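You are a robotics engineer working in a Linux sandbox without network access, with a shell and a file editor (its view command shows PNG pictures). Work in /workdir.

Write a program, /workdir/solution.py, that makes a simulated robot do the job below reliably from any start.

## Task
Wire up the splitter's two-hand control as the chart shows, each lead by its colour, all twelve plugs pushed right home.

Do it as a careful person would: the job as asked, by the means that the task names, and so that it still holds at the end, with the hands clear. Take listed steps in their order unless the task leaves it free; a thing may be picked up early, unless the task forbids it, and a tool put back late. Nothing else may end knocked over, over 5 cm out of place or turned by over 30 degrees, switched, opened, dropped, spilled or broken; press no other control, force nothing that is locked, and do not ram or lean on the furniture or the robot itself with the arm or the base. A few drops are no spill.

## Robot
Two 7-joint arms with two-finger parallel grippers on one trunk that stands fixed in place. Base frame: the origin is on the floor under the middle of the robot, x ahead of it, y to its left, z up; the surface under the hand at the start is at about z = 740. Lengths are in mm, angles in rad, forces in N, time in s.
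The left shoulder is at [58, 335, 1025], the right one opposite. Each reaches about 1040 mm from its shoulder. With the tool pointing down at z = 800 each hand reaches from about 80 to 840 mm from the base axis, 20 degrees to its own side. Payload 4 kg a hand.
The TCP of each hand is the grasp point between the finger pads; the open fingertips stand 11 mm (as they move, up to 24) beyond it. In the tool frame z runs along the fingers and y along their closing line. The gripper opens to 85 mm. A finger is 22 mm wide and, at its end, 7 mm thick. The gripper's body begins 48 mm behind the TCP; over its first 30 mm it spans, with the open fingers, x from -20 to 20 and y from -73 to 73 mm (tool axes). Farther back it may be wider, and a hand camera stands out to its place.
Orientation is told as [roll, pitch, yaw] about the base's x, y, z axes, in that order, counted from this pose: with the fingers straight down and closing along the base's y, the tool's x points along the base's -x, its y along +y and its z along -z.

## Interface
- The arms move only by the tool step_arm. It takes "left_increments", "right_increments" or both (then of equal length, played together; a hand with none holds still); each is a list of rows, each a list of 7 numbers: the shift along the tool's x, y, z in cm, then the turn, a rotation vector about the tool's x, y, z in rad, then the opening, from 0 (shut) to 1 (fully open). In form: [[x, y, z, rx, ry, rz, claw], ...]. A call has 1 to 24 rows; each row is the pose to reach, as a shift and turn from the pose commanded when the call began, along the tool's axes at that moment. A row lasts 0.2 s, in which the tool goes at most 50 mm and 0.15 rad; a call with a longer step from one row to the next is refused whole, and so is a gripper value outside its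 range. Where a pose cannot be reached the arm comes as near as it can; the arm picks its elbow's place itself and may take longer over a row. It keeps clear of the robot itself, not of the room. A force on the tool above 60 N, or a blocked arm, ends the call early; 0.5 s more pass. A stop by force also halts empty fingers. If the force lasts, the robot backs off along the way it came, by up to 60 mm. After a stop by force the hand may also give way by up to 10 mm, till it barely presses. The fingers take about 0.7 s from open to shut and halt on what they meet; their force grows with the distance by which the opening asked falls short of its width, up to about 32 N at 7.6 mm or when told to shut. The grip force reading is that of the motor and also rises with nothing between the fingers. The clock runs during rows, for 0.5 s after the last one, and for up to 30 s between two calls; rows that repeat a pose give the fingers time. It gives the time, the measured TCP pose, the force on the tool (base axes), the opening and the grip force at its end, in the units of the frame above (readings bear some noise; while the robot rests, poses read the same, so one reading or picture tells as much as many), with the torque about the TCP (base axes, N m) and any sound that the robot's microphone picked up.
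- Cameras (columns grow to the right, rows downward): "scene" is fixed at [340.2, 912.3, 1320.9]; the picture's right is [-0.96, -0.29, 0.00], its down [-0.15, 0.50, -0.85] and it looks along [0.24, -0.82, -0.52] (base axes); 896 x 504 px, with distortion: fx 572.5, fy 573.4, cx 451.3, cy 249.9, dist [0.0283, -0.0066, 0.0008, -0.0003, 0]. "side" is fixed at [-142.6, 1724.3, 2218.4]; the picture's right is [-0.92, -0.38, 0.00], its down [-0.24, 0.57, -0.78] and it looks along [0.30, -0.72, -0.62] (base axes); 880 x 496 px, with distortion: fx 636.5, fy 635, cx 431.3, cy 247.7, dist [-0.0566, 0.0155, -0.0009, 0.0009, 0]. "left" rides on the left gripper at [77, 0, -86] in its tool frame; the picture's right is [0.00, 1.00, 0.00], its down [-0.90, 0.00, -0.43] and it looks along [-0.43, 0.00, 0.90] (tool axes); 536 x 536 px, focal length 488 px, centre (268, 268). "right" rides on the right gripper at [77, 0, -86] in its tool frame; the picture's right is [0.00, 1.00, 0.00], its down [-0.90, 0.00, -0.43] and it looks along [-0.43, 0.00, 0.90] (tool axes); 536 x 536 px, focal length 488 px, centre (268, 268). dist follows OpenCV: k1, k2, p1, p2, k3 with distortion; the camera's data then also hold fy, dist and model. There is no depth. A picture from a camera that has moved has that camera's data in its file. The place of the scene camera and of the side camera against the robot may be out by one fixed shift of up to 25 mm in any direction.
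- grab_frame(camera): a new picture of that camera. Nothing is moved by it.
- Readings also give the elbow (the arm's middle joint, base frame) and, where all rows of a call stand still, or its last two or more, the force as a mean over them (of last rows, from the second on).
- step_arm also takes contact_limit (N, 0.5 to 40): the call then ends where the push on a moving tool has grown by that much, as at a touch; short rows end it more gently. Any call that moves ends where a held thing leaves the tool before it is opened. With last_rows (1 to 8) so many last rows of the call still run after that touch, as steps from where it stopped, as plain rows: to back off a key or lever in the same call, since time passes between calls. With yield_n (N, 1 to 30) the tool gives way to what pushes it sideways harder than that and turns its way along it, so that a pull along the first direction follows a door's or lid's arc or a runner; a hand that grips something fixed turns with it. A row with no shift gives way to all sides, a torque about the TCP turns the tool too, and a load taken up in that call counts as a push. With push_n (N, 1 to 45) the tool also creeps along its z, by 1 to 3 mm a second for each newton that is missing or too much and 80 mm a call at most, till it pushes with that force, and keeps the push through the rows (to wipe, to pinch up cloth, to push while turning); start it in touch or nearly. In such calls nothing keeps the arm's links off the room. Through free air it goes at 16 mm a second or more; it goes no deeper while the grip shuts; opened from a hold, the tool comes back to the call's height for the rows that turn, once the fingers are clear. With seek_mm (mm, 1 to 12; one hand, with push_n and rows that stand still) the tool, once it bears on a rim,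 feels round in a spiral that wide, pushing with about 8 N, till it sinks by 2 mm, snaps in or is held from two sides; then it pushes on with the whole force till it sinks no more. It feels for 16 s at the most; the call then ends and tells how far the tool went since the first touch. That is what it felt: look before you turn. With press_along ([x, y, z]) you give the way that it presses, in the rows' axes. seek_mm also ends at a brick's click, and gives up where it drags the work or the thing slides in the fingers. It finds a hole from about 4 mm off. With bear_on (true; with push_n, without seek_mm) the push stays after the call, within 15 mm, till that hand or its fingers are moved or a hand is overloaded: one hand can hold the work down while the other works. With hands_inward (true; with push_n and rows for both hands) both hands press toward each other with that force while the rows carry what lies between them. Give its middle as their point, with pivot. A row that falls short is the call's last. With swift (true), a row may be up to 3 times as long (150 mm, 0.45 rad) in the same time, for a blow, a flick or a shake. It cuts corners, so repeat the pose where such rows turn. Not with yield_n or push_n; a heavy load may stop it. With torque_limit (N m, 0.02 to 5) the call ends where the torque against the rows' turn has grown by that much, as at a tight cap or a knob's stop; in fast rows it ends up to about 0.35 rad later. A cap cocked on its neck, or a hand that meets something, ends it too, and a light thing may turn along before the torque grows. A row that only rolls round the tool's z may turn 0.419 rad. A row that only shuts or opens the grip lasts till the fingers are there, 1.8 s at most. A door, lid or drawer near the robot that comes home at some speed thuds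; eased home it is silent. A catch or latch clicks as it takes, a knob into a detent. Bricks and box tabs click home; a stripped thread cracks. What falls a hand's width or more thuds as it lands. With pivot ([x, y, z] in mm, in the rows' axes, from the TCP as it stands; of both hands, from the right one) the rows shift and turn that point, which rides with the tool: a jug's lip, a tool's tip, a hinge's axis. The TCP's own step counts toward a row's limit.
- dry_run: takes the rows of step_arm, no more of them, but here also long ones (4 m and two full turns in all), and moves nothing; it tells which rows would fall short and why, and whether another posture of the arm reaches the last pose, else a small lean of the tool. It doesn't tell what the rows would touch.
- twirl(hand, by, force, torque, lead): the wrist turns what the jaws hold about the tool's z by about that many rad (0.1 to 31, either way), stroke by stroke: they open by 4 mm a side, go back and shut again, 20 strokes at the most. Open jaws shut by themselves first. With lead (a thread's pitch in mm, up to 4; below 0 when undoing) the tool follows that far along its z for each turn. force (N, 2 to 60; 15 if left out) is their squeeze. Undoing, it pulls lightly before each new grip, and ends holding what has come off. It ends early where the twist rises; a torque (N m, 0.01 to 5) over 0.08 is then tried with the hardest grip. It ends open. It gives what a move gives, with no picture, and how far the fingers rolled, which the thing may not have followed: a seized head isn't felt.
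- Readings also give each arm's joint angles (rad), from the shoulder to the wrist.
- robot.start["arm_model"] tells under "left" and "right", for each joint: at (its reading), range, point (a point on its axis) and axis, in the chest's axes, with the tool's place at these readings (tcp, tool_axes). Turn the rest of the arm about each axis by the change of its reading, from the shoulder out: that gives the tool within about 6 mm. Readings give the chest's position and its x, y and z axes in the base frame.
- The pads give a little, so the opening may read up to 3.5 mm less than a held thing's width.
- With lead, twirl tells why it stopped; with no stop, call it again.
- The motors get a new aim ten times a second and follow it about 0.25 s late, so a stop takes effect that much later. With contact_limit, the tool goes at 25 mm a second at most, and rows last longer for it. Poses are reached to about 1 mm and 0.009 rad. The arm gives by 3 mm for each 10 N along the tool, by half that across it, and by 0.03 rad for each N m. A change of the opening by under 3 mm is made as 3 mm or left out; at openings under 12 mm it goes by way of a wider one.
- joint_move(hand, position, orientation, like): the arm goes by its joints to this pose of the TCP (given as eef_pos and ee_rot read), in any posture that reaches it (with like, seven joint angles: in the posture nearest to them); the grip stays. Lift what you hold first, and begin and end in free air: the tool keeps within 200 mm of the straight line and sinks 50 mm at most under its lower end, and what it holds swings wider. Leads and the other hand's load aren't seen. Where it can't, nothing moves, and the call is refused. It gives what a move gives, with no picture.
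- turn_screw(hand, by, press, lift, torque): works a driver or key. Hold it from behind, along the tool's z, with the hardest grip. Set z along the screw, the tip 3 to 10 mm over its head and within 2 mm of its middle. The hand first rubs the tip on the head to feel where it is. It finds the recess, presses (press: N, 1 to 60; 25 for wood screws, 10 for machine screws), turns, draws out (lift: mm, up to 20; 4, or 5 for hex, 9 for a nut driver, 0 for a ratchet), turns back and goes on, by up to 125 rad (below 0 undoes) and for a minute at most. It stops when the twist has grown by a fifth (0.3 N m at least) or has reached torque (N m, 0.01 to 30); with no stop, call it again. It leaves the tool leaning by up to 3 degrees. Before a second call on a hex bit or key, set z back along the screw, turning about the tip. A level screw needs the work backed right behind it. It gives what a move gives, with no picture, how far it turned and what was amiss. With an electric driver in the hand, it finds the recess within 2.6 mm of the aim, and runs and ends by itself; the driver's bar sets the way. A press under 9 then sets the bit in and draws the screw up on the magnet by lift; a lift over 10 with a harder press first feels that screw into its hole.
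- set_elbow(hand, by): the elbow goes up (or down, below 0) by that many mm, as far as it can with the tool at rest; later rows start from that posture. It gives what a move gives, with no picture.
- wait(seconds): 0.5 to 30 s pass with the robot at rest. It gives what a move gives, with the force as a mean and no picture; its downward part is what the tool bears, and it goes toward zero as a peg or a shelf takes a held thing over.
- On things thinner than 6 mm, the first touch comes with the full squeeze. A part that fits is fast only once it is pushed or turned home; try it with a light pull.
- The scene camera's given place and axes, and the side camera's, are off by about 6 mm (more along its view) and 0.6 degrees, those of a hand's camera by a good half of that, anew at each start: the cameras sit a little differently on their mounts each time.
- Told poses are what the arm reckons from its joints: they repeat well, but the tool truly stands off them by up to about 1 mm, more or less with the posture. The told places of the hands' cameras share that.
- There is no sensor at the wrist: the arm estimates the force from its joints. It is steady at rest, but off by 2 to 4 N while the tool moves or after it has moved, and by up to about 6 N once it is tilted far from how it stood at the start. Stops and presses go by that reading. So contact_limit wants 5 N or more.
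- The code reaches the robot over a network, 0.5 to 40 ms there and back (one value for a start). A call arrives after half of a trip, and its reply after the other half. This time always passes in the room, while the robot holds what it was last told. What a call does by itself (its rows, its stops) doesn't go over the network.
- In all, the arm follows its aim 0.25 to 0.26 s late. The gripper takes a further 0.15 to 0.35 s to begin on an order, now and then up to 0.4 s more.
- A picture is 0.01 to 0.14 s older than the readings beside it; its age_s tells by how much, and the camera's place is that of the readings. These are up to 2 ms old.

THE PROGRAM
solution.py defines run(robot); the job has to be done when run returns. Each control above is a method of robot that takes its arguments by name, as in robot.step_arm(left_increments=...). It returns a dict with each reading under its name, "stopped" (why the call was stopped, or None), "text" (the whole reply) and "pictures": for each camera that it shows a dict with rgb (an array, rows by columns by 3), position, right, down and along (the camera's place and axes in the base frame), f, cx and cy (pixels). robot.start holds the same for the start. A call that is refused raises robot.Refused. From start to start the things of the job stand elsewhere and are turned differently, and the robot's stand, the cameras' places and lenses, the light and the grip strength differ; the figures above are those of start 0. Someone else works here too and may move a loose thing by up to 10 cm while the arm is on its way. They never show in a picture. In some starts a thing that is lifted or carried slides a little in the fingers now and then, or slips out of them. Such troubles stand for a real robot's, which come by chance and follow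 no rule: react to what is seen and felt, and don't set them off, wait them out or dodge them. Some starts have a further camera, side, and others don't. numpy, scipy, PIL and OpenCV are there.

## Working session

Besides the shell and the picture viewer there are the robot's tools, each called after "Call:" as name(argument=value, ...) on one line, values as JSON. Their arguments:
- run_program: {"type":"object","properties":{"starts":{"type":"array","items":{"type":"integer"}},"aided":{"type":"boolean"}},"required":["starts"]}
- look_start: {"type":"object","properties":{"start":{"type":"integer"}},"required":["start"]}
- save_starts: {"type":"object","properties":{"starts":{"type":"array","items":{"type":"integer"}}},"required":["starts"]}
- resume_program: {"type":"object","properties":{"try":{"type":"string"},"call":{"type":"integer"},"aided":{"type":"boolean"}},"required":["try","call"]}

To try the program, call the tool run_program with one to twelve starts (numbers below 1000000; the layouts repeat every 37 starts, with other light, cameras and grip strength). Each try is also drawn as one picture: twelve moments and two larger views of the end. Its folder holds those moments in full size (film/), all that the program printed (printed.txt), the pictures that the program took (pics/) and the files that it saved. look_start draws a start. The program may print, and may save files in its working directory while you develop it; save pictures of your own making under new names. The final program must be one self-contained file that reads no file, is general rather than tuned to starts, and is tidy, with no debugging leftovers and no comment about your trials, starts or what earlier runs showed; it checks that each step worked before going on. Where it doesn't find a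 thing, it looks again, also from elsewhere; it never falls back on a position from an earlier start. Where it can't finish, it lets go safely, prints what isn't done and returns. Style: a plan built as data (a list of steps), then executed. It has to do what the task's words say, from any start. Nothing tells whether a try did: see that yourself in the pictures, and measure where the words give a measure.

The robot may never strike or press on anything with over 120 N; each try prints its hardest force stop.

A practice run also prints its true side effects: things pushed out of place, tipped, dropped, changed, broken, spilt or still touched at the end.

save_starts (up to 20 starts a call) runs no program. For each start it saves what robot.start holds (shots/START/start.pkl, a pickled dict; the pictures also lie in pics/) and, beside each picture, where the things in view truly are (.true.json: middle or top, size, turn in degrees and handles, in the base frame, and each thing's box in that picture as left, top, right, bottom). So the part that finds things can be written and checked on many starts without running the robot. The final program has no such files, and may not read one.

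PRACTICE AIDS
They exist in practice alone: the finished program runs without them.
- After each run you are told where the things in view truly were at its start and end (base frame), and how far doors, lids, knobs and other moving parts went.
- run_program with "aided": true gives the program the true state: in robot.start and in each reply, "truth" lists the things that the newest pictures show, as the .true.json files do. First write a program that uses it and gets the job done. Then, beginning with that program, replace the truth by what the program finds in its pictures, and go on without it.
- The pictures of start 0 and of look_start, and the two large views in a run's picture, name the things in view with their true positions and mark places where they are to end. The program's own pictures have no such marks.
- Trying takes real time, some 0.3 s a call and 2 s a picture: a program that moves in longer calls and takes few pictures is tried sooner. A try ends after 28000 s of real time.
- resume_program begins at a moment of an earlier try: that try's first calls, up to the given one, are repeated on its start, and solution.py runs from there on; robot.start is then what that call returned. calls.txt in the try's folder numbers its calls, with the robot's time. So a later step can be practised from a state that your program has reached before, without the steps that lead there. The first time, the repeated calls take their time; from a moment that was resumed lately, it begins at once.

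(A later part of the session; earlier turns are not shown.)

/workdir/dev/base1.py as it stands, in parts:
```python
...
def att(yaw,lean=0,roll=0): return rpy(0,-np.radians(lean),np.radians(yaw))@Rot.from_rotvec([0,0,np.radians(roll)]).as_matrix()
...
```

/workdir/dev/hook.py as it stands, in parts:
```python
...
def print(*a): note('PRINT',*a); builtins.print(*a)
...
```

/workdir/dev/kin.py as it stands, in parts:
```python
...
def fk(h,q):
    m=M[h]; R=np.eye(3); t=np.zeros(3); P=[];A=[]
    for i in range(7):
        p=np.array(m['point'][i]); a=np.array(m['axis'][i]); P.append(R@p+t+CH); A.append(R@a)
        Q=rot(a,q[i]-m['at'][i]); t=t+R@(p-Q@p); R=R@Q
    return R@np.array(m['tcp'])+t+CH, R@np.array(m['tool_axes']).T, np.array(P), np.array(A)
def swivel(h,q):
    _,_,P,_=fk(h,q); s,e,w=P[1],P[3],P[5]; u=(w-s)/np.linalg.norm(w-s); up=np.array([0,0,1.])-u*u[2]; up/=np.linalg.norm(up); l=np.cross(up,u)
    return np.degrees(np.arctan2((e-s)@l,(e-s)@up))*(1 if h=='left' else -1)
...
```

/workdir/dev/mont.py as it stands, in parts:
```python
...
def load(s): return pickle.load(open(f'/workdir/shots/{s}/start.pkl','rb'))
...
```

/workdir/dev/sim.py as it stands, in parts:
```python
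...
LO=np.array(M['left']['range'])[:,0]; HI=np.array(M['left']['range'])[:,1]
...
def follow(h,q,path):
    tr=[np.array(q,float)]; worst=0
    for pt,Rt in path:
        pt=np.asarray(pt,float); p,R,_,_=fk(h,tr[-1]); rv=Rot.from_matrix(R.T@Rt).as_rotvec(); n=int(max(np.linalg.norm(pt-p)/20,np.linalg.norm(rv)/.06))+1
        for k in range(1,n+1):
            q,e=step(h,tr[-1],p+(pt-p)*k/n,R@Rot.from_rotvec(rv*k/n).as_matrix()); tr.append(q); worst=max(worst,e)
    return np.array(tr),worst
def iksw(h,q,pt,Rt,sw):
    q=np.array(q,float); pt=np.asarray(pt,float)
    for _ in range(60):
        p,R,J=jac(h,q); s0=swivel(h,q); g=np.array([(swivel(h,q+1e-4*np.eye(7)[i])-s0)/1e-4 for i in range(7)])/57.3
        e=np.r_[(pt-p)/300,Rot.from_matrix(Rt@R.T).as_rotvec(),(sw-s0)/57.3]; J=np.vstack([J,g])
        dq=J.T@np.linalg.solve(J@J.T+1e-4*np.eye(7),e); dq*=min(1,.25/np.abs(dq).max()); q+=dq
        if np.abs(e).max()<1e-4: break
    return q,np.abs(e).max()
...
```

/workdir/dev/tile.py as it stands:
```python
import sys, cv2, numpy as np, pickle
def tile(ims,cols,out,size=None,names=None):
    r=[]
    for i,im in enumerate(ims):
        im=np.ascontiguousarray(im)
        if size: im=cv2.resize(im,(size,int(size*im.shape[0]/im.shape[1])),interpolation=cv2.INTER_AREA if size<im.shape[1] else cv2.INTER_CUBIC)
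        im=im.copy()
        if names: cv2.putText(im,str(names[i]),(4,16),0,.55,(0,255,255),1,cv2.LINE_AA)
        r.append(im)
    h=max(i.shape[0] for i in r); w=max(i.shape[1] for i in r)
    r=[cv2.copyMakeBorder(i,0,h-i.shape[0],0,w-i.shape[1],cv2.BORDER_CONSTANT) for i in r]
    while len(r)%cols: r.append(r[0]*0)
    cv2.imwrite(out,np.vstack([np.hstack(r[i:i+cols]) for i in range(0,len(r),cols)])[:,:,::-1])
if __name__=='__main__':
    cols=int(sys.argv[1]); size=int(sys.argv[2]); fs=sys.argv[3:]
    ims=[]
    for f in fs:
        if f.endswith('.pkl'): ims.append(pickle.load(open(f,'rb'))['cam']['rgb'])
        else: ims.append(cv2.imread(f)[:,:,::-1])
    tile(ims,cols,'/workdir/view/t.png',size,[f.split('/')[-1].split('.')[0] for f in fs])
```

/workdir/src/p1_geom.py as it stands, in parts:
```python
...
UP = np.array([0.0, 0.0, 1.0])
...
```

View /workdir/view/t.png

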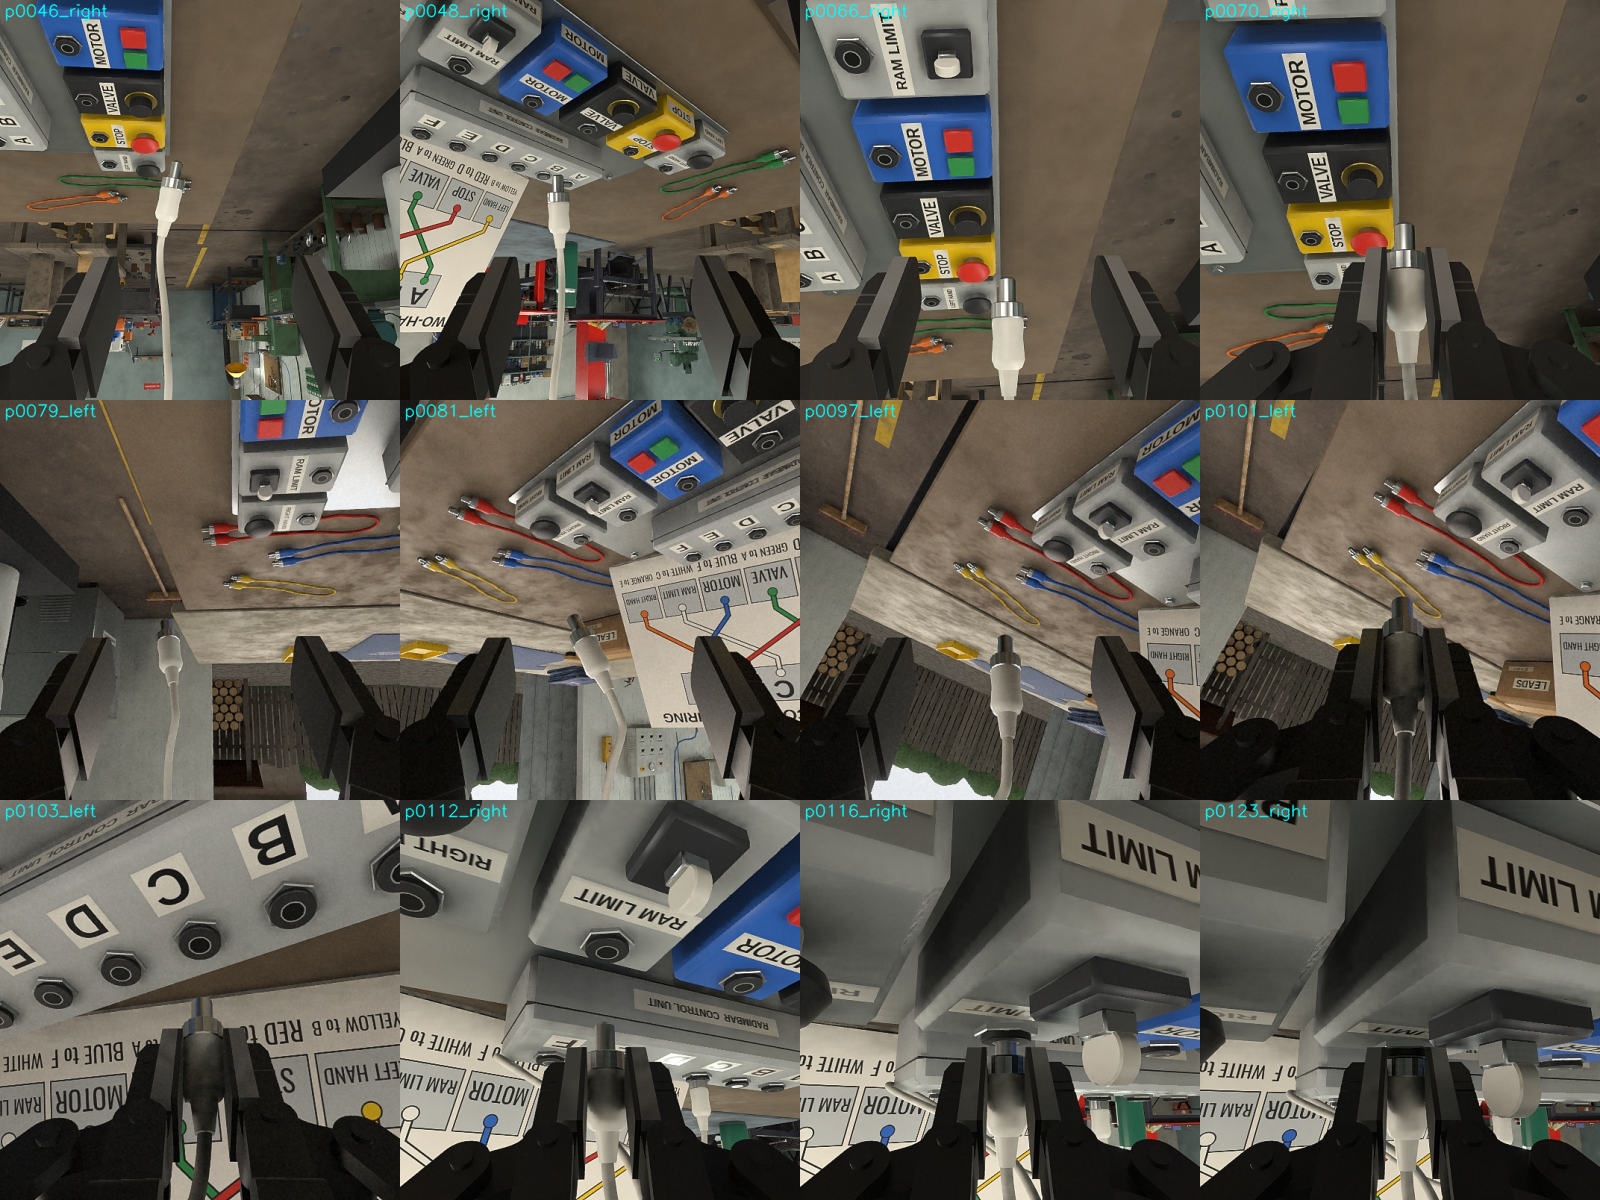

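```bash
cd /workdir && python -c "
import pickle
d=pickle.load(open('runs/012_start3/p0072_left.pkl','rb'))
for t in d['truth']:
    if 'white' in t['name']: print(t)
print([t['name'] for t in d['truth']])
"; cat dev/sim.py dev/kin.py dev/t7.py
```

```text
{'name': 'white lead', 'centre': [474.0, -28.0, 1171.0], 'corners': [[496.0, -19.0, 993.0], [480.0, -15.0, 1070.0], [448.0, -39.0, 1333.0], [470.0, -49.0, 1176.0]], 'top_z': 1338.0}
{'name': 'white plug', 'centre': [476.0, -10.0, 955.0], 'size': [15.0, 15.0, 50.0], 'yaw': 75.0, 'tilt': 31, 'foot_top_z': [929.0, 980.0]}
{'name': 'white plug', 'centre': [456.0, -26.0, 1292.0], 'size': [15.0, 15.0, 50.0], 'yaw': 3.0, 'tilt': 24, 'foot_top_z': [1265.0, 1319.0]}
['green lead', 'green plug', 'green plug', 'yellow lead', 'yellow plug', 'yellow plug', 'white lead', 'white plug', 'white plug', 'red lead', 'red plug', 'red plug', 'orange lead', 'orange plug', 'orange plug', 'blue lead']
import numpy as np
from kin import *
from base1 import att,rpy,unit,ang
LO=np.array(M['left']['range'])[:,0]; HI=np.array(M['left']['range'])[:,1]
def jac(h,q):
    p,R,P,A=fk(h,q); return p,R,np.vstack([np.cross(A,p-P).T/300,A.T])
def step(h,q,pt,Rt,it=6,W=np.ones(7)):
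    q=np.array(q,float)
    for _ in range(it):
        p,R,J=jac(h,q); e=np.r_[(pt-p)/300,Rot.from_matrix(Rt@R.T).as_rotvec()]
        if np.abs(e).max()<2e-4: break
        w=W.copy()
        for k in range(3):
            dq=w*(J.T@np.linalg.solve((J*w)@J.T+1e-4*np.eye(6),e))
            bad=((q+dq>HI)|(q+dq<LO))&(w>0)
            if not bad.any(): break
            w[bad]=0
        dq*=min(1,.3/np.abs(dq).max()); q=np.clip(q+dq,LO,HI)
    p,R,_=jac(h,q); return q,np.linalg.norm(pt-p)+300*ang(R,Rt)
def follow(h,q,path):
    tr=[np.array(q,float)]; worst=0
    for pt,Rt in path:
        pt=np.asarray(pt,float); p,R,_,_=fk(h,tr[-1]); rv=Rot.from_matrix(R.T@Rt).as_rotvec(); n=int(max(np.linalg.norm(pt-p)/20,np.linalg.norm(rv)/.06))+1
        for k in range(1,n+1):
            q,e=step(h,tr[-1],p+(pt-p)*k/n,R@Rot.from_rotvec(rv*k/n).as_matrix()); tr.append(q); worst=max(worst,e)
    return np.array(tr),worst
def iksw(h,q,pt,Rt,sw):
    q=np.array(q,float); pt=np.asarray(pt,float)
    for _ in range(60):
        p,R,J=jac(h,q); s0=swivel(h,q); g=np.array([(swivel(h,q+1e-4*np.eye(7)[i])-s0)/1e-4 for i in range(7)])/57.3
        e=np.r_[(pt-p)/300,Rot.from_matrix(Rt@R.T).as_rotvec(),(sw-s0)/57.3]; J=np.vstack([J,g])
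        dq=J.T@np.linalg.solve(J@J.T+1e-4*np.eye(7),e); dq*=min(1,.25/np.abs(dq).max()); q+=dq
        if np.abs(e).max()<1e-4: break
    return q,np.abs(e).max()
if __name__=='__main__':
    X=np.array([450,0.])
    def holder(s): R=att(-50*s,50); return np.r_[X,1280]-unit(R[:,2]*[1,1,0])*45,R
    q=D['right_joint angles']; R=att(1)
    for path in ([([481,-246,800],R)],[([520,-246,900],R),([500,-200,1150],att(20,30)),holder(-1)],[([440,-120,1100],att(50,50)),([450,-25,940],att(60,55))]):
        tr,w=follow('right',q,path); q=tr[-1]; print(q.round(2),w)
    q=D['left_joint angles']
    for path in ([([400,200,1000],att(-40,25))],[([385,112,930],att(-60,25))],[([487,32,908],att(-60,25))],[([440,110,1080],att(-55,40)),holder(1)],[([470,130,1100],att(-40,30)),([500,170,1000],att(-25,25))]):
        tr,w=follow('left',q,path); q=tr[-1]; print(q.round(2),w)
import numpy as np, pickle
from scipy.spatial.transform import Rotation as Rot
D=pickle.load(open('/workdir/shots/0/start.pkl','rb')); M=D['arm_model']; CH=np.array([0,0,1024.7])
def rot(a,t):
    a=np.asarray(a,float);a=a/np.linalg.norm(a);K=np.array([[0,-a[2],a[1]],[a[2],0,-a[0]],[-a[1],a[0],0]]);return np.eye(3)+np.sin(t)*K+(1-np.cos(t))*K@K
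def fk(h,q):
    m=M[h]; R=np.eye(3); t=np.zeros(3); P=[];A=[]
    for i in range(7):
        p=np.array(m['point'][i]); a=np.array(m['axis'][i]); P.append(R@p+t+CH); A.append(R@a)
        Q=rot(a,q[i]-m['at'][i]); t=t+R@(p-Q@p); R=R@Q
    return R@np.array(m['tcp'])+t+CH, R@np.array(m['tool_axes']).T, np.array(P), np.array(A)
def swivel(h,q):
    _,_,P,_=fk(h,q); s,e,w=P[1],P[3],P[5]; u=(w-s)/np.linalg.norm(w-s); up=np.array([0,0,1.])-u*u[2]; up/=np.linalg.norm(up); l=np.cross(up,u)
    return np.degrees(np.arctan2((e-s)@l,(e-s)@up))*(1 if h=='left' else -1)
if __name__=='__main__':
    import re,sys
    for f in sys.argv[1:]:
        for l in open(f):
            m=re.search(r' ([lr]) t=([\d.]+) .* j (\[.*?\])',l)
            if m:
                h={'l':'left','r':'right'}[m[1]]; q=eval(m[3]); p,R,P,A=fk(h,q); print(m[1],m[2],p.round(),'elb',P[3].round(),'wr',P[5].round(),round(swivel(h,q)),q[4:])
from sim import *
from base1 import att
def tw(h): return np.array([np.cos(np.radians(h)),np.sin(np.radians(h)),0])
h='left'; X=np.array([470,0,0.])
def V(hd,back,up,lean=30): return (X+[0,0,935+up]-tw(hd)*back,att(hd,lean))
def hold(hd=-60,lean=50): return (X+[0,0,1300]-tw(hd)*45,att(hd,lean))
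for sw in (65,):
  q0,e=iksw(h,[-0.8,0.65,-1.55,1.42,0.65-np.pi,-1.65,2.5-np.pi],[470,330,1100],att(0),sw); print('park',sw,q0.round(2).tolist(),e)
  def run(name,legs,q=q0):
    for n,path in legs:
        tr,w=follow(h,q,path); q=tr[-1]; P=fk(h,q)[2]
        print(f'  {name} {n:6s}',q.round(1),'sw',round(swivel(h,q)),'j5 %.1f..%.1f j6 %.1f..%.1f j4 %.1f'%(tr[:,4].min(),tr[:,4].max(),tr[:,5].min(),tr[:,5].max(),tr[:,3].max()),'err',round(w,1),'el',P[3].round(),'wr',P[5].round())
    return q
  for p,hd in (((640,600),-40),((380,560),-40)):
    p=np.array(p,float); out=np.clip(np.degrees(np.arctan2(p[1]-335,p[0]-58)),-60,0)-20
    q=run(str(p),[('pick',[(np.r_[p,880],att(hd)),(np.r_[p,765],att(hd))]),('lift',[(np.r_[p,900],att(hd)),(np.r_[p,1220]-tw(out)*40,att(out,35)),hold()])])
  for rh,rl in ((-90,85),(-100,85)):
    q1=run(f'rel{rh}',[('down',[(X+[0,150,1120],att(rh,60)),(X+[0,0,950]-tw(rh)*18,att(rh,rl))]),('back',[(X+[0,0,950]-tw(rh)*100,att(rh,rl)),V(-85,150,50)]),('v2',[V(-40,120,30)]),('take',[V(-55,70,0),V(-55,0,0)]),('ins',[((532,195,812),att(-25,30))])],q)
  q=run('taker',[('v1',[V(-85,150,50)]),('v2',[V(-40,120,30)]),('take',[V(-55,70,0),V(-55,0,0)]),('hold',[(X+[-30,110,1100],att(-55,40)),hold()]),('hover',[((480,150,1000),att(-30,30))])])
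```

```bash
cd /workdir && ls runs/012_start0/film; python dev/tile.py 3 560 $(ls runs/012_start0/film/* | head -12 | sed -n '4p;6p;7p;9p;10p;11p')
```

```text
00_0s.png
01_29s.png
02_48s.png
03_62s.png
04_74s.png
05_85s.png
06_104s.png
07_118s.png
08_133s.png
09_150s.png
10_177s.png
11_195s.png
```

View /workdir/view/t.png

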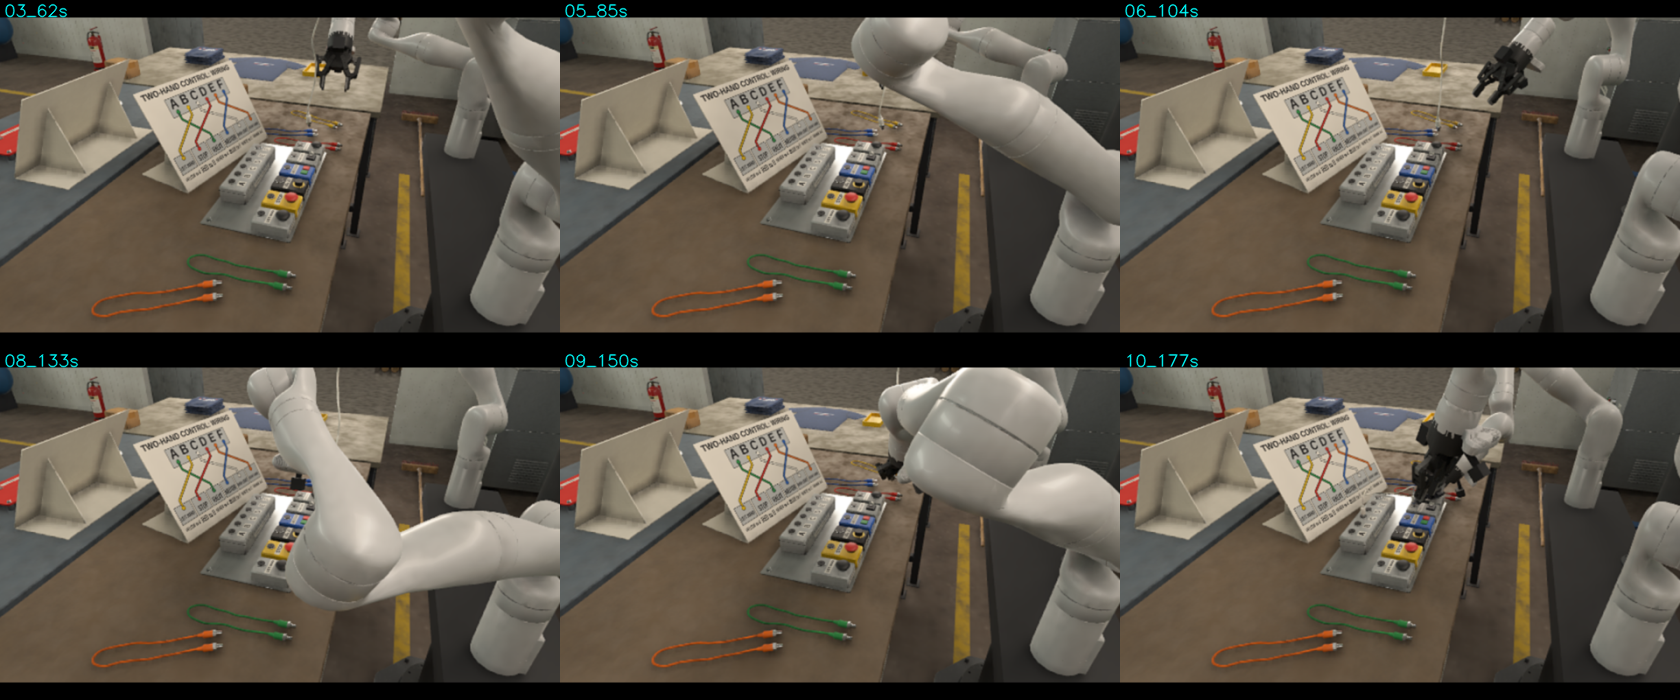

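```bash
cd /workdir/dev && cat > t8.py <<'E'
from sim import *
from base1 import att
def tw(h): return np.array([np.cos(np.radians(h)),np.sin(np.radians(h)),0])
print(LO.round(2),HI.round(2))
h='left'
q0,e=iksw(h,[-0.8,0.75,-1.71,1.39,-2.37,-1.79,-0.75],[470,330,1100],att(0),65)
for X in ([480,0,925],[520,60,925]):
  X=np.array(X,float)
  for lean in (34,50):
    for hd in (60,30,0,-30,-60,-90,-120,-140):
        path=[(X-130*tw(-60)+[0,0,75],att(-60,30)),(X-130*tw(hd)+[0,0,75],att(hd,lean)),(X-12*tw(hd)+[0,0,18],att(hd,lean))]
        tr,w=follow(h,q0,path); q=tr[-1]; P=fk(h,q)[2]
        print(X[:2],lean,hd,q.round(1),'sw',round(swivel(h,q)),'j5 %.1f..%.1f j6 %.1f..%.1f j4 %.1f'%(tr[:,4].min(),tr[:,4].max(),tr[:,5].min(),tr[:,5].max(),tr[:,3].max()),'err',round(w,1),'wr',P[5].round())
E
python t8.py
```

```text
[-3.05 -2.2  -3.05  0.03 -3.05 -2.04 -3.05] [3.05 2.2  3.05 2.53 3.05 2.04 3.05]
[480.   0.] 34 60 [ 0.6  0.9 -0.8  1.2 -2.1 -1.8 -2.4] sw 38 j5 -2.4..-1.9 j6 -2.0..-1.0 j4 2.1 err 0.0 wr [ 387. -160. 1200.]
[480.   0.] 34 30 [ 0.5  0.8 -0.9  1.5 -2.  -1.5 -2.2] sw 37 j5 -2.4..-1.9 j6 -1.8..-1.0 j4 2.1 err 0.0 wr [ 320.  -93. 1200.]
[480.   0.] 34 0 [ 0.3  0.7 -1.1  1.9 -1.8 -1.2 -1.9] sw 37 j5 -2.4..-1.8 j6 -1.8..-1.0 j4 2.2 err 0.0 wr [ 295.   -0. 1200.]
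[480.   0.] 34 -30 [-0.1  0.7 -1.3  2.  -1.6 -0.9 -1.5] sw 46 j5 -2.4..-1.6 j6 -1.8..-0.9 j4 2.2 err 0.0 wr [ 320.   92. 1200.]
[480.   0.] 34 -60 [-0.4  1.1 -1.7  2.  -1.7 -1.  -0.7] sw 72 j5 -2.4..-1.7 j6 -1.8..-1.0 j4 2.1 err 0.0 wr [ 387.  160. 1200.]
[480.   0.] 34 -90 [-0.4  1.3 -1.8  1.7 -1.9 -1.2  0.2] sw 94 j5 -2.4..-1.9 j6 -1.8..-1.1 j4 2.1 err 0.0 wr [ 480.  185. 1200.]
[480.   0.] 34 -120 [-0.2  1.5 -1.9  1.4 -2.1 -1.5  0.8] sw 104 j5 -2.4..-2.0 j6 -1.8..-1.1 j4 2.1 err 0.0 wr [ 572.  160. 1200.]
[480.   0.] 34 -140 [-0.1  1.4 -1.8  1.1 -2.2 -1.7  1.3] sw 96 j5 -2.4..-2.0 j6 -2.0..-1.1 j4 2.1 err 0.0 wr [ 622.  119. 1200.]
[480.   0.] 50 60 [ 1.1  0.9  0.   1.1 -2.5 -1.6 -2.2] sw -1 j5 -2.5..-1.8 j6 -2.0..-1.0 j4 2.1 err 0.0 wr [ 355. -216. 1142.]
[480.   0.] 50 30 [ 0.7  0.8 -0.8  1.6 -1.8 -1.6 -2.4] sw 35 j5 -2.4..-1.8 j6 -1.8..-1.0 j4 2.2 err 0.0 wr [ 264. -125. 1142.]
[480.   0.] 50 0 [ 0.4  0.7 -1.   2.  -1.5 -1.3 -2.3] sw 34 j5 -2.4..-1.5 j6 -1.8..-0.9 j4 2.3 err 0.0 wr [ 231.   -0. 1142.]
[480.   0.] 50 -30 [-0.1  0.8 -1.3  2.3 -1.1 -1.  -2. ] sw 45 j5 -2.4..-1.1 j6 -1.8..-0.9 j4 2.5 err 0.0 wr [ 264.  125. 1142.]
[480.   0.] 50 -60 [-0.5  1.2 -1.7  2.2 -1.2 -0.8 -1. ] sw 81 j5 -2.4..-1.2 j6 -1.8..-0.8 j4 2.3 err 0.0 wr [ 355.  216. 1142.]
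[480.   0.] 50 -90 [-0.5  1.6 -1.9  1.9 -1.9 -1.   0.2] sw 104 j5 -2.4..-1.9 j6 -1.8..-1.0 j4 2.1 err 0.0 wr [ 480.  249. 1142.]
[480.   0.] 50 -120 [-0.3  1.6 -2.   1.4 -2.1 -1.5  0.9] sw 114 j5 -2.4..-2.0 j6 -1.8..-1.1 j4 2.1 err 0.0 wr [ 604.  216. 1142.]
[480.   0.] 50 -140 [-0.1  1.4 -1.6  1.  -2.5 -1.7  1.5] sw 90 j5 -2.5..-2.0 j6 -2.0..-1.1 j4 2.1 err 18.3 wr [ 671.  160. 1142.]
[520.  60.] 34 60 [ 0.5  0.9 -0.9  1.3 -2.1 -1.7 -2.4] sw 40 j5 -2.4..-1.9 j6 -1.9..-1.1 j4 2.1 err 0.0 wr [ 427. -100. 1200.]
[520.  60.] 34 30 [ 0.3  0.8 -1.   1.6 -1.9 -1.4 -2.2] sw 38 j5 -2.4..-1.9 j6 -1.8..-1.1 j4 2.1 err 0.0 wr [ 360.  -33. 1200.]
[520.  60.] 34 0 [ 0.   0.7 -1.2  1.9 -1.7 -1.1 -1.8] sw 40 j5 -2.4..-1.7 j6 -1.8..-1.0 j4 2.2 err 0.0 wr [ 335.   60. 1200.]
[520.  60.] 34 -30 [-0.3  0.8 -1.5  2.  -1.6 -0.9 -1.3] sw 55 j5 -2.4..-1.6 j6 -1.8..-0.9 j4 2.2 err 0.0 wr [ 360.  152. 1200.]
[520.  60.] 34 -60 [-0.5  1.2 -1.7  1.9 -1.7 -1.  -0.5] sw 81 j5 -2.4..-1.7 j6 -1.8..-1.0 j4 2.0 err 0.0 wr [ 427.  220. 1200.]
[520.  60.] 34 -90 [-0.5  1.4 -1.9  1.6 -2.  -1.3  0.3] sw 99 j5 -2.4..-2.0 j6 -1.8..-1.2 j4 2.0 err 0.0 wr [ 520.  245. 1200.]
[520.  60.] 34 -120 [-0.3  1.5 -2.   1.3 -2.1 -1.7  1. ] sw 107 j5 -2.4..-2.0 j6 -1.9..-1.2 j4 2.0 err 0.0 wr [ 612.  220. 1200.]
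[520.  60.] 34 -140 [-0.2  1.2 -1.4  1.  -2.6 -1.6  1.6] sw 71 j5 -2.6..-2.0 j6 -2.0..-1.2 j4 2.0 err 14.7 wr [ 662.  179. 1200.]
[520.  60.] 50 60 [ 0.7  0.9 -0.6  1.2 -2.  -1.8 -2.4] sw 28 j5 -2.4..-1.8 j6 -2.0..-1.1 j4 2.1 err 0.0 wr [ 395. -156. 1142.]
[520.  60.] 50 30 [ 0.5  0.8 -0.9  1.7 -1.7 -1.6 -2.4] sw 36 j5 -2.4..-1.7 j6 -1.8..-1.0 j4 2.2 err 0.0 wr [ 304.  -65. 1142.]
[520.  60.] 50 0 [ 0.2  0.7 -1.1  2.1 -1.4 -1.3 -2.3] sw 37 j5 -2.4..-1.4 j6 -1.8..-1.0 j4 2.3 err 0.0 wr [ 271.   60. 1142.]
[520.  60.] 50 -30 [-0.4  0.9 -1.5  2.3 -1.  -1.  -1.8] sw 58 j5 -2.4..-1.0 j6 -1.8..-0.9 j4 2.5 err 0.0 wr [ 304.  185. 1142.]
[520.  60.] 50 -60 [-0.6  1.4 -1.8  2.1 -1.4 -0.9 -0.6] sw 90 j5 -2.4..-1.4 j6 -1.8..-0.9 j4 2.2 err 0.0 wr [ 395.  276. 1142.]
[520.  60.] 50 -90 [-0.6  1.6 -2.   1.7 -1.9 -1.2  0.4] sw 110 j5 -2.4..-1.9 j6 -1.8..-1.2 j4 2.0 err 0.0 wr [ 520.  309. 1142.]
[520.  60.] 50 -120 [-0.3  1.6 -2.   1.2 -2.2 -1.6  1.1] sw 116 j5 -2.4..-2.0 j6 -1.9..-1.2 j4 2.0 err 0.0 wr [ 644.  276. 1142.]
[520.  60.] 50 -140 [-0.2  1.3 -1.4  0.8 -2.7 -1.8  1.7] sw 78 j5 -2.7..-2.0 j6 -2.0..-1.2 j4 2.0 err 52.3 wr [ 711.  220. 1142.]
```

```bash
cd /workdir/dev && cat > t8.py <<'E'
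from sim import *
from base1 import att
def tw(h): return np.array([np.cos(np.radians(h)),np.sin(np.radians(h)),0])
h='left'
q0,e=iksw(h,[-0.8,0.75,-1.71,1.39,-2.37,-1.79,-0.75],[470,330,1100],att(0),65)
H=np.array([470,0,1305.]); UP=np.array([0,0,1.])
def run(name,legs,q=q0):
    for n,path in legs:
        tr,w=follow(h,q,path); q=tr[-1]; P=fk(h,q)[2]
        print(f' {name} {n:5s}',q.round(1),'sw',round(swivel(h,q)),'j5 %.1f..%.1f j6 %.1f..%.1f j4 %.1f'%(tr[:,4].min(),tr[:,4].max(),tr[:,5].min(),tr[:,5].max(),tr[:,3].max()),'err',round(w,1),'el',P[3].round(),'wr',P[5].round())
    return q
near=H-365*UP
W=lambda hd:(near-120*tw(hd)+122*UP,att(hd,34))
for p in ((640,600),(380,560),(400,130)):
    p=np.array(p,float); top=np.r_[np.clip(p[0],470,580),p[1],1290]
    q=run(str(p),[('pick',[(np.r_[p,880],att(-20)),(np.r_[p,765],att(-20))]),('lift',[(np.r_[p,835],att(-20)),(top,att(-15,50))]),('hang',[(H-50*tw(-60),att(-60,55))])])
for hd in (-90,-75):
  q1=run(f'rel{hd}',[('down',[(H-190*UP+[0,140,0],att(-80,60)),(H-370*UP-19*tw(hd),att(hd,90)),(H-400*UP-19*tw(hd),att(hd,90))]),('back',[(H-400*UP-100*tw(hd),att(hd,90)),W(-90)]),('v2',[W(-30)]),('take',[(near-100*tw(-55),att(-55,34)),(near,att(-55,34))]),('insp',[((500,80,1000),att(-50,45))]),('ins',[((520,195,915),att(-25,34)),((520,195,812),att(-25,34))])],q)
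q=run('taker',[('v1',[W(-90)]),('v2',[W(-30)]),('take',[(near-100*tw(-55),att(-55,34)),(near,att(-55,34))]),('hold',[(H-190*UP+[-10,130,0],att(-55,40)),(H-50*tw(-60),att(-60,55))]),('insp',[((500,80,1000),att(-50,45))]),('wait',[((520,280,950),att(-40,34))]),('ins',[((520,195,915),att(-25,34)),((520,195,812),att(-25,34))])])
E
python t8.py
```

```text
 [640. 600.] pick  [-0.8  1.4 -1.4  1.  -1.8 -1.5  0.2] sw 80 j5 -2.4..-1.8 j6 -1.8..-1.5 j4 1.4 err 0.0 el [ 329.  647. 1086.] wr [ 640.  600. 1075.]
 [640. 600.] lift  [-1.3  1.  -2.1  1.  -2.1 -1.5  0.2] sw 103 j5 -2.1..-1.8 j6 -1.6..-1.5 j4 1.2 err 0.0 el [ 123.  664. 1273.] wr [ 351.  661. 1489.]
 [640. 600.] hang  [-0.8  0.7 -2.2  1.5 -2.4 -1.  -0.2] sw 72 j5 -2.4..-2.1 j6 -1.5..-1.0 j4 1.6 err 0.0 el [ 222.  534. 1356.] wr [ 318.  263. 1483.]
 [380. 560.] pick  [-1.4  1.4 -1.5  2.  -1.7 -1.5 -0.3] sw 83 j5 -2.4..-1.7 j6 -1.8..-1.5 j4 2.0 err 0.0 el [ 123.  740. 1096.] wr [ 380.  560. 1075.]
 [380. 560.] lift  [-1.6  1.  -2.4  1.3 -2.2 -1.5 -0. ] sw 114 j5 -2.2..-1.7 j6 -1.6..-1.5 j4 2.0 err 0.0 el [  38.  681. 1257.] wr [ 241.  621. 1489.]
 [380. 560.] hang  [-0.8  0.7 -2.2  1.5 -2.4 -1.  -0.2] sw 74 j5 -2.4..-2.2 j6 -1.5..-1.0 j4 1.6 err 0.0 el [ 229.  534. 1351.] wr [ 318.  263. 1483.]
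 [400. 130.] pick  [-0.2  1.1 -1.2  2.  -1.9 -1.1 -1.3] sw 58 j5 -2.4..-1.9 j6 -1.8..-1.1 j4 2.0 err 0.0 el [ 426.  409. 1216.] wr [ 400.  130. 1075.]
 [400. 130.] lift  [-0.9  0.5 -2.2  1.6 -2.  -1.4 -1. ] sw 48 j5 -2.2..-1.9 j6 -1.4..-1.1 j4 2.0 err 0.0 el [ 172.  485. 1400.] wr [ 241.  191. 1489.]
 [400. 130.] hang  [-0.6  0.9 -2.4  1.5 -2.  -1.3 -0.4] sw 96 j5 -2.0..-2.0 j6 -1.4..-1.3 j4 1.6 err 0.0 el [ 309.  522. 1305.] wr [ 318.  263. 1483.]
 rel-90 down  [-0.7  2.2 -1.8  1.9 -2.1 -0.7  0.9] sw 124 j5 -2.1..-1.8 j6 -1.3..-0.7 j4 2.0 err 0.1 el [309. 571. 785.] wr [470. 329. 905.]
 rel-90 back  [-0.7  1.1 -1.9  1.6 -2.4 -1.3  0.5] sw 85 j5 -2.4..-2.1 j6 -1.3..-0.7 j4 1.9 err 0.0 el [ 339.  566. 1234.] wr [ 470.  293. 1319.]
 rel-90 v2    [-1.   0.2 -2.   2.1 -2.5 -0.7 -0.9] sw 15 j5 -2.5..-2.3 j6 -1.3..-0.7 j4 2.1 err 0.0 el [  92.  410. 1437.] wr [ 216.  146. 1319.]
 rel-90 take  [-0.2  0.6 -1.1  2.  -2.1 -0.4 -0.5] sw 33 j5 -2.5..-2.1 j6 -0.7..-0.3 j4 2.2 err 0.0 el [ 283.  384. 1377.] wr [ 371.  142. 1197.]
 rel-90 insp  [-0.7  0.5 -1.3  2.1 -2.2 -0.2 -0.4] sw 34 j5 -2.2..-2.1 j6 -0.4..-0.2 j4 2.1 err 0.0 el [ 215.  468. 1391.] wr [ 359.  248. 1219.]
 rel-90 ins   [ 0.5  0.6  0.3  2.3 -2.4  0.5 -0.6] sw -10 j5 -2.4..-2.0 j6 -0.2..0.5 j4 2.3 err 0.1 el [ 280.  230. 1369.] wr [ 363.  268. 1069.]
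 rel-75 down  [-0.8  2.2 -1.6  2.2 -1.2 -0.4  0.2] sw 119 j5 -2.0..-1.2 j6 -1.3..-0.4 j4 2.2 err 0.0 el [288. 592. 787.] wr [385. 317. 905.]
 rel-75 back  [-0.7  1.1 -1.9  1.6 -2.3 -1.3  0.4] sw 87 j5 -2.3..-1.2 j6 -1.3..-0.3 j4 2.2 err 0.1 el [ 344.  566. 1227.] wr [ 470.  293. 1319.]
 rel-75 v2    [-1.   0.2 -2.   2.1 -2.4 -0.7 -0.9] sw 17 j5 -2.4..-2.3 j6 -1.3..-0.7 j4 2.1 err 0.0 el [ 101.  415. 1435.] wr [ 216.  146. 1319.]
 rel-75 take  [-0.2  0.6 -1.1  2.  -2.1 -0.4 -0.6] sw 36 j5 -2.4..-2.1 j6 -0.7..-0.3 j4 2.2 err 0.0 el [ 293.  393. 1369.] wr [ 371.  142. 1197.]
 rel-75 insp  [-0.7  0.6 -1.3  2.1 -2.1 -0.2 -0.5] sw 37 j5 -2.1..-2.1 j6 -0.4..-0.2 j4 2.1 err 0.0 el [ 221.  476. 1385.] wr [ 359.  248. 1219.]
 rel-75 ins   [ 0.5  0.6  0.4  2.3 -2.4  0.5 -0.6] sw -12 j5 -2.4..-1.8 j6 -0.2..0.5 j4 2.3 err 0.1 el [ 278.  221. 1368.] wr [ 363.  268. 1069.]
 taker v1    [-0.6  1.2 -2.1  1.6 -2.2 -1.5  0.3] sw 103 j5 -2.4..-2.2 j6 -1.8..-1.5 j4 1.6 err 0.0 el [ 386.  555. 1167.] wr [ 470.  293. 1319.]
 taker v2    [-0.6  0.5 -2.   2.1 -2.1 -1.  -1.2] sw 40 j5 -2.2..-2.0 j6 -1.5..-1.0 j4 2.1 err 0.0 el [ 211.  450. 1399.] wr [ 216.  146. 1319.]
 taker take  [-0.3  0.9 -1.5  2.  -1.7 -0.8 -0.8] sw 62 j5 -2.1..-1.7 j6 -1.0..-0.8 j4 2.2 err 0.0 el [ 377.  446. 1277.] wr [ 371.  142. 1197.]
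 taker hold  [-0.7  0.8 -2.3  1.5 -2.2 -1.2 -0.3] sw 85 j5 -2.2..-1.7 j6 -1.2..-0.8 j4 2.0 err 0.0 el [ 269.  533. 1329.] wr [ 318.  263. 1483.]
 taker insp  [-0.7  0.9 -1.7  2.1 -1.6 -0.7 -0.8] sw 63 j5 -2.2..-1.6 j6 -1.2..-0.7 j4 2.1 err 0.0 el [ 300.  547. 1294.] wr [ 359.  248. 1219.]
 taker wait  [-1.1  1.  -1.7  2.1 -1.9 -0.9 -0.4] sw 73 j5 -1.9..-1.6 j6 -0.9..-0.7 j4 2.1 err 0.0 el [ 219.  654. 1242.] wr [ 387.  391. 1207.]
 taker ins   [-0.6  1.1 -1.2  2.3 -1.1 -0.9 -1.6] sw 58 j5 -1.9..-1.1 j6 -0.9..-0.8 j4 2.3 err 0.0 el [ 363.  539. 1229.] wr [ 363.  268. 1069.]
```

```bash
cd /workdir/dev && cat > t8.py <<'E'
from sim import *
from base1 import att
def tw(h): return np.array([np.cos(np.radians(h)),np.sin(np.radians(h)),0])
h='left'
q0,e=iksw(h,[-0.8,0.75,-1.71,1.39,-2.37,-1.79,-0.75],[470,330,1100],att(0),65)
H=np.array([470,0,1305.]); UP=np.array([0,0,1.])
def run(name,legs,q=q0,show=True):
    for n,path in legs:
        if n=='sw':
            p,R,_,_=fk(h,q); s0=swivel(h,q)
            for s in np.linspace(s0,path,12): q,_=iksw(h,q,p,R,s)
            tr=q[None]; w=0
        else: tr,w=follow(h,q,path); q=tr[-1]
        P=fk(h,q)[2]
        if show: print(f' {name} {n:5s}',q.round(1),'sw',round(swivel(h,q)),'j5 %.1f..%.1f j6 %.1f..%.1f j4 %.1f'%(tr[:,4].min(),tr[:,4].max(),tr[:,5].min(),tr[:,5].max(),tr[:,3].max()),'err',round(w,1),'el',P[3].round())
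    return q
near=H-365*UP
W=lambda hd:(near-120*tw(hd)+122*UP,att(hd,34))
p=np.array((500,400),float); top=np.r_[np.clip(p[0],470,580),p[1],1290]
q=run(str(p),[('pick',[(np.r_[p,880],att(-20)),(np.r_[p,765],att(-20))]),('lift',[(np.r_[p,835],att(-20)),(top,att(-15,50))]),('hang',[(H-50*tw(-60),att(-60,55))])],show=False)
for hd,sw in ((-90,60),(-100,60),(-100,None)):
  q1=run(f'rel{hd}',[('mid',[(H-190*UP+[0,140,0],att(hd,60))])]+([('sw',sw)] if sw else [])+[('down',[(H-370*UP-19*tw(hd),att(hd,88))]),('back',[(H-370*UP-100*tw(hd),att(hd,88)),W(-90)]),('v2',[W(-30)]),('take',[(near-100*tw(-55),att(-55,34)),(near,att(-55,34))]),('insp',[((500,80,1000),att(-50,45))]),('ins',[((520,195,915),att(-25,34)),((520,195,812),att(-25,34))])],q)
E
python t8.py
```

```text
 rel-90 mid   [-0.7  1.5 -2.3  1.7 -2.3 -1.3  0.4] sw 120 j5 -2.3..-2.2 j6 -1.3..-1.1 j4 1.7 err 0.0 el [ 356.  625. 1073.]
 rel-90 sw    [-1.   0.9 -1.5  1.7 -3.3 -1.   1.3] sw 60 j5 -3.3..-3.3 j6 -1.0..-1.0 j4 1.7 err 0 el [ 223.  600. 1304.]
 rel-90 down  [-0.8  1.8 -1.5  1.9 -2.9 -0.4  1.5] sw 94 j5 -3.3..-2.9 j6 -1.0..-0.4 j4 2.0 err 0.0 el [354. 621. 946.]
 rel-90 back  [-0.7  0.7 -1.4  1.6 -2.9 -1.1  1. ] sw 49 j5 -3.0..-2.9 j6 -1.1..-0.4 j4 1.9 err 0.0 el [ 247.  512. 1355.]
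 rel-90 v2    [-1.6  0.1 -2.5  2.1 -2.7 -0.6 -0.6] sw 4 j5 -3.1..-2.7 j6 -1.1..-0.6 j4 2.1 err 0.0 el [  42.  377. 1443.]
 rel-90 take  [-0.   0.5 -0.8  2.  -2.7 -0.2 -0. ] sw 20 j5 -3.0..-2.7 j6 -0.6..-0.2 j4 2.2 err 0.1 el [ 242.  340. 1404.]
 rel-90 insp  [-0.6  0.4 -1.2  2.1 -2.8 -0.1  0.2] sw 27 j5 -2.8..-2.7 j6 -0.2..-0.1 j4 2.1 err 0.0 el [ 196.  439. 1408.]
 rel-90 ins   [ 0.1  0.6 -0.1  2.3 -2.9  0.3 -0. ] sw 3 j5 -2.9..-2.8 j6 -0.1..0.3 j4 2.3 err 0.0 el [ 294.  302. 1373.]
 rel-100 mid   [-0.7  1.5 -2.3  1.6 -2.3 -1.4  0.6] sw 123 j5 -2.3..-2.2 j6 -1.4..-1.1 j4 1.7 err 0.0 el [ 384.  597. 1060.]
 rel-100 sw    [-0.9  0.9 -1.4  1.6 -3.3 -1.2  1.4] sw 60 j5 -3.3..-3.3 j6 -1.2..-1.2 j4 1.6 err 0 el [ 260.  585. 1293.]
 rel-100 down  [-0.7  1.8 -1.5  1.7 -3.  -0.7  1.6] sw 94 j5 -3.3..-3.0 j6 -1.2..-0.7 j4 1.8 err 0.0 el [376. 599. 955.]
 rel-100 back  [-0.7  0.7 -1.4  1.6 -3.  -1.1  1. ] sw 48 j5 -3.0..-3.0 j6 -1.1..-0.7 j4 1.8 err 0.0 el [ 246.  510. 1357.]
 rel-100 v2    [-1.6  0.1 -2.5  2.1 -2.7 -0.6 -0.6] sw 4 j5 -3.0..-2.7 j6 -1.1..-0.6 j4 2.1 err 0.0 el [  42.  377. 1443.]
 rel-100 take  [-0.   0.5 -0.8  2.  -2.7 -0.2 -0. ] sw 20 j5 -3.0..-2.7 j6 -0.6..-0.2 j4 2.2 err 0.1 el [ 242.  340. 1404.]
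 rel-100 insp  [-0.6  0.4 -1.2  2.1 -2.8 -0.1  0.2] sw 27 j5 -2.8..-2.7 j6 -0.2..-0.1 j4 2.1 err 0.0 el [ 197.  440. 1407.]
 rel-100 ins   [ 0.1  0.6 -0.1  2.3 -2.9  0.4 -0. ] sw 3 j5 -2.9..-2.8 j6 -0.1..0.4 j4 2.3 err 0.0 el [ 294.  301. 1373.]
 rel-100 mid   [-0.7  1.5 -2.3  1.6 -2.3 -1.4  0.6] sw 123 j5 -2.3..-2.2 j6 -1.4..-1.1 j4 1.7 err 0.0 el [ 384.  597. 1060.]
 rel-100 down  [-0.6  2.1 -2.   1.7 -2.2 -1.   1. ] sw 129 j5 -2.3..-2.1 j6 -1.4..-1.0 j4 1.8 err 0.0 el [350. 540. 803.]
 rel-100 back  [-0.6  1.1 -2.   1.6 -2.3 -1.4  0.4] sw 94 j5 -2.3..-2.2 j6 -1.4..-1.0 j4 1.8 err 0.0 el [ 361.  564. 1202.]
 rel-100 v2    [-0.8  0.3 -2.   2.1 -2.3 -0.8 -1.1] sw 25 j5 -2.3..-2.2 j6 -1.4..-0.8 j4 2.1 err 0.0 el [ 139.  432. 1425.]
 rel-100 take  [-0.3  0.8 -1.3  2.  -1.9 -0.6 -0.8] sw 46 j5 -2.3..-1.9 j6 -0.8..-0.5 j4 2.2 err 0.0 el [ 328.  420. 1336.]
 rel-100 insp  [-0.7  0.7 -1.5  2.1 -1.8 -0.4 -0.7] sw 47 j5 -1.9..-1.8 j6 -0.6..-0.4 j4 2.1 err 0.0 el [ 250.  510. 1354.]
 rel-100 ins   [-0.5  0.9 -1.   2.3 -1.  -0.7 -1.7] sw 44 j5 -1.8..-1.0 j6 -0.7..-0.4 j4 2.3 err 0.0 el [ 346.  494. 1286.]
```

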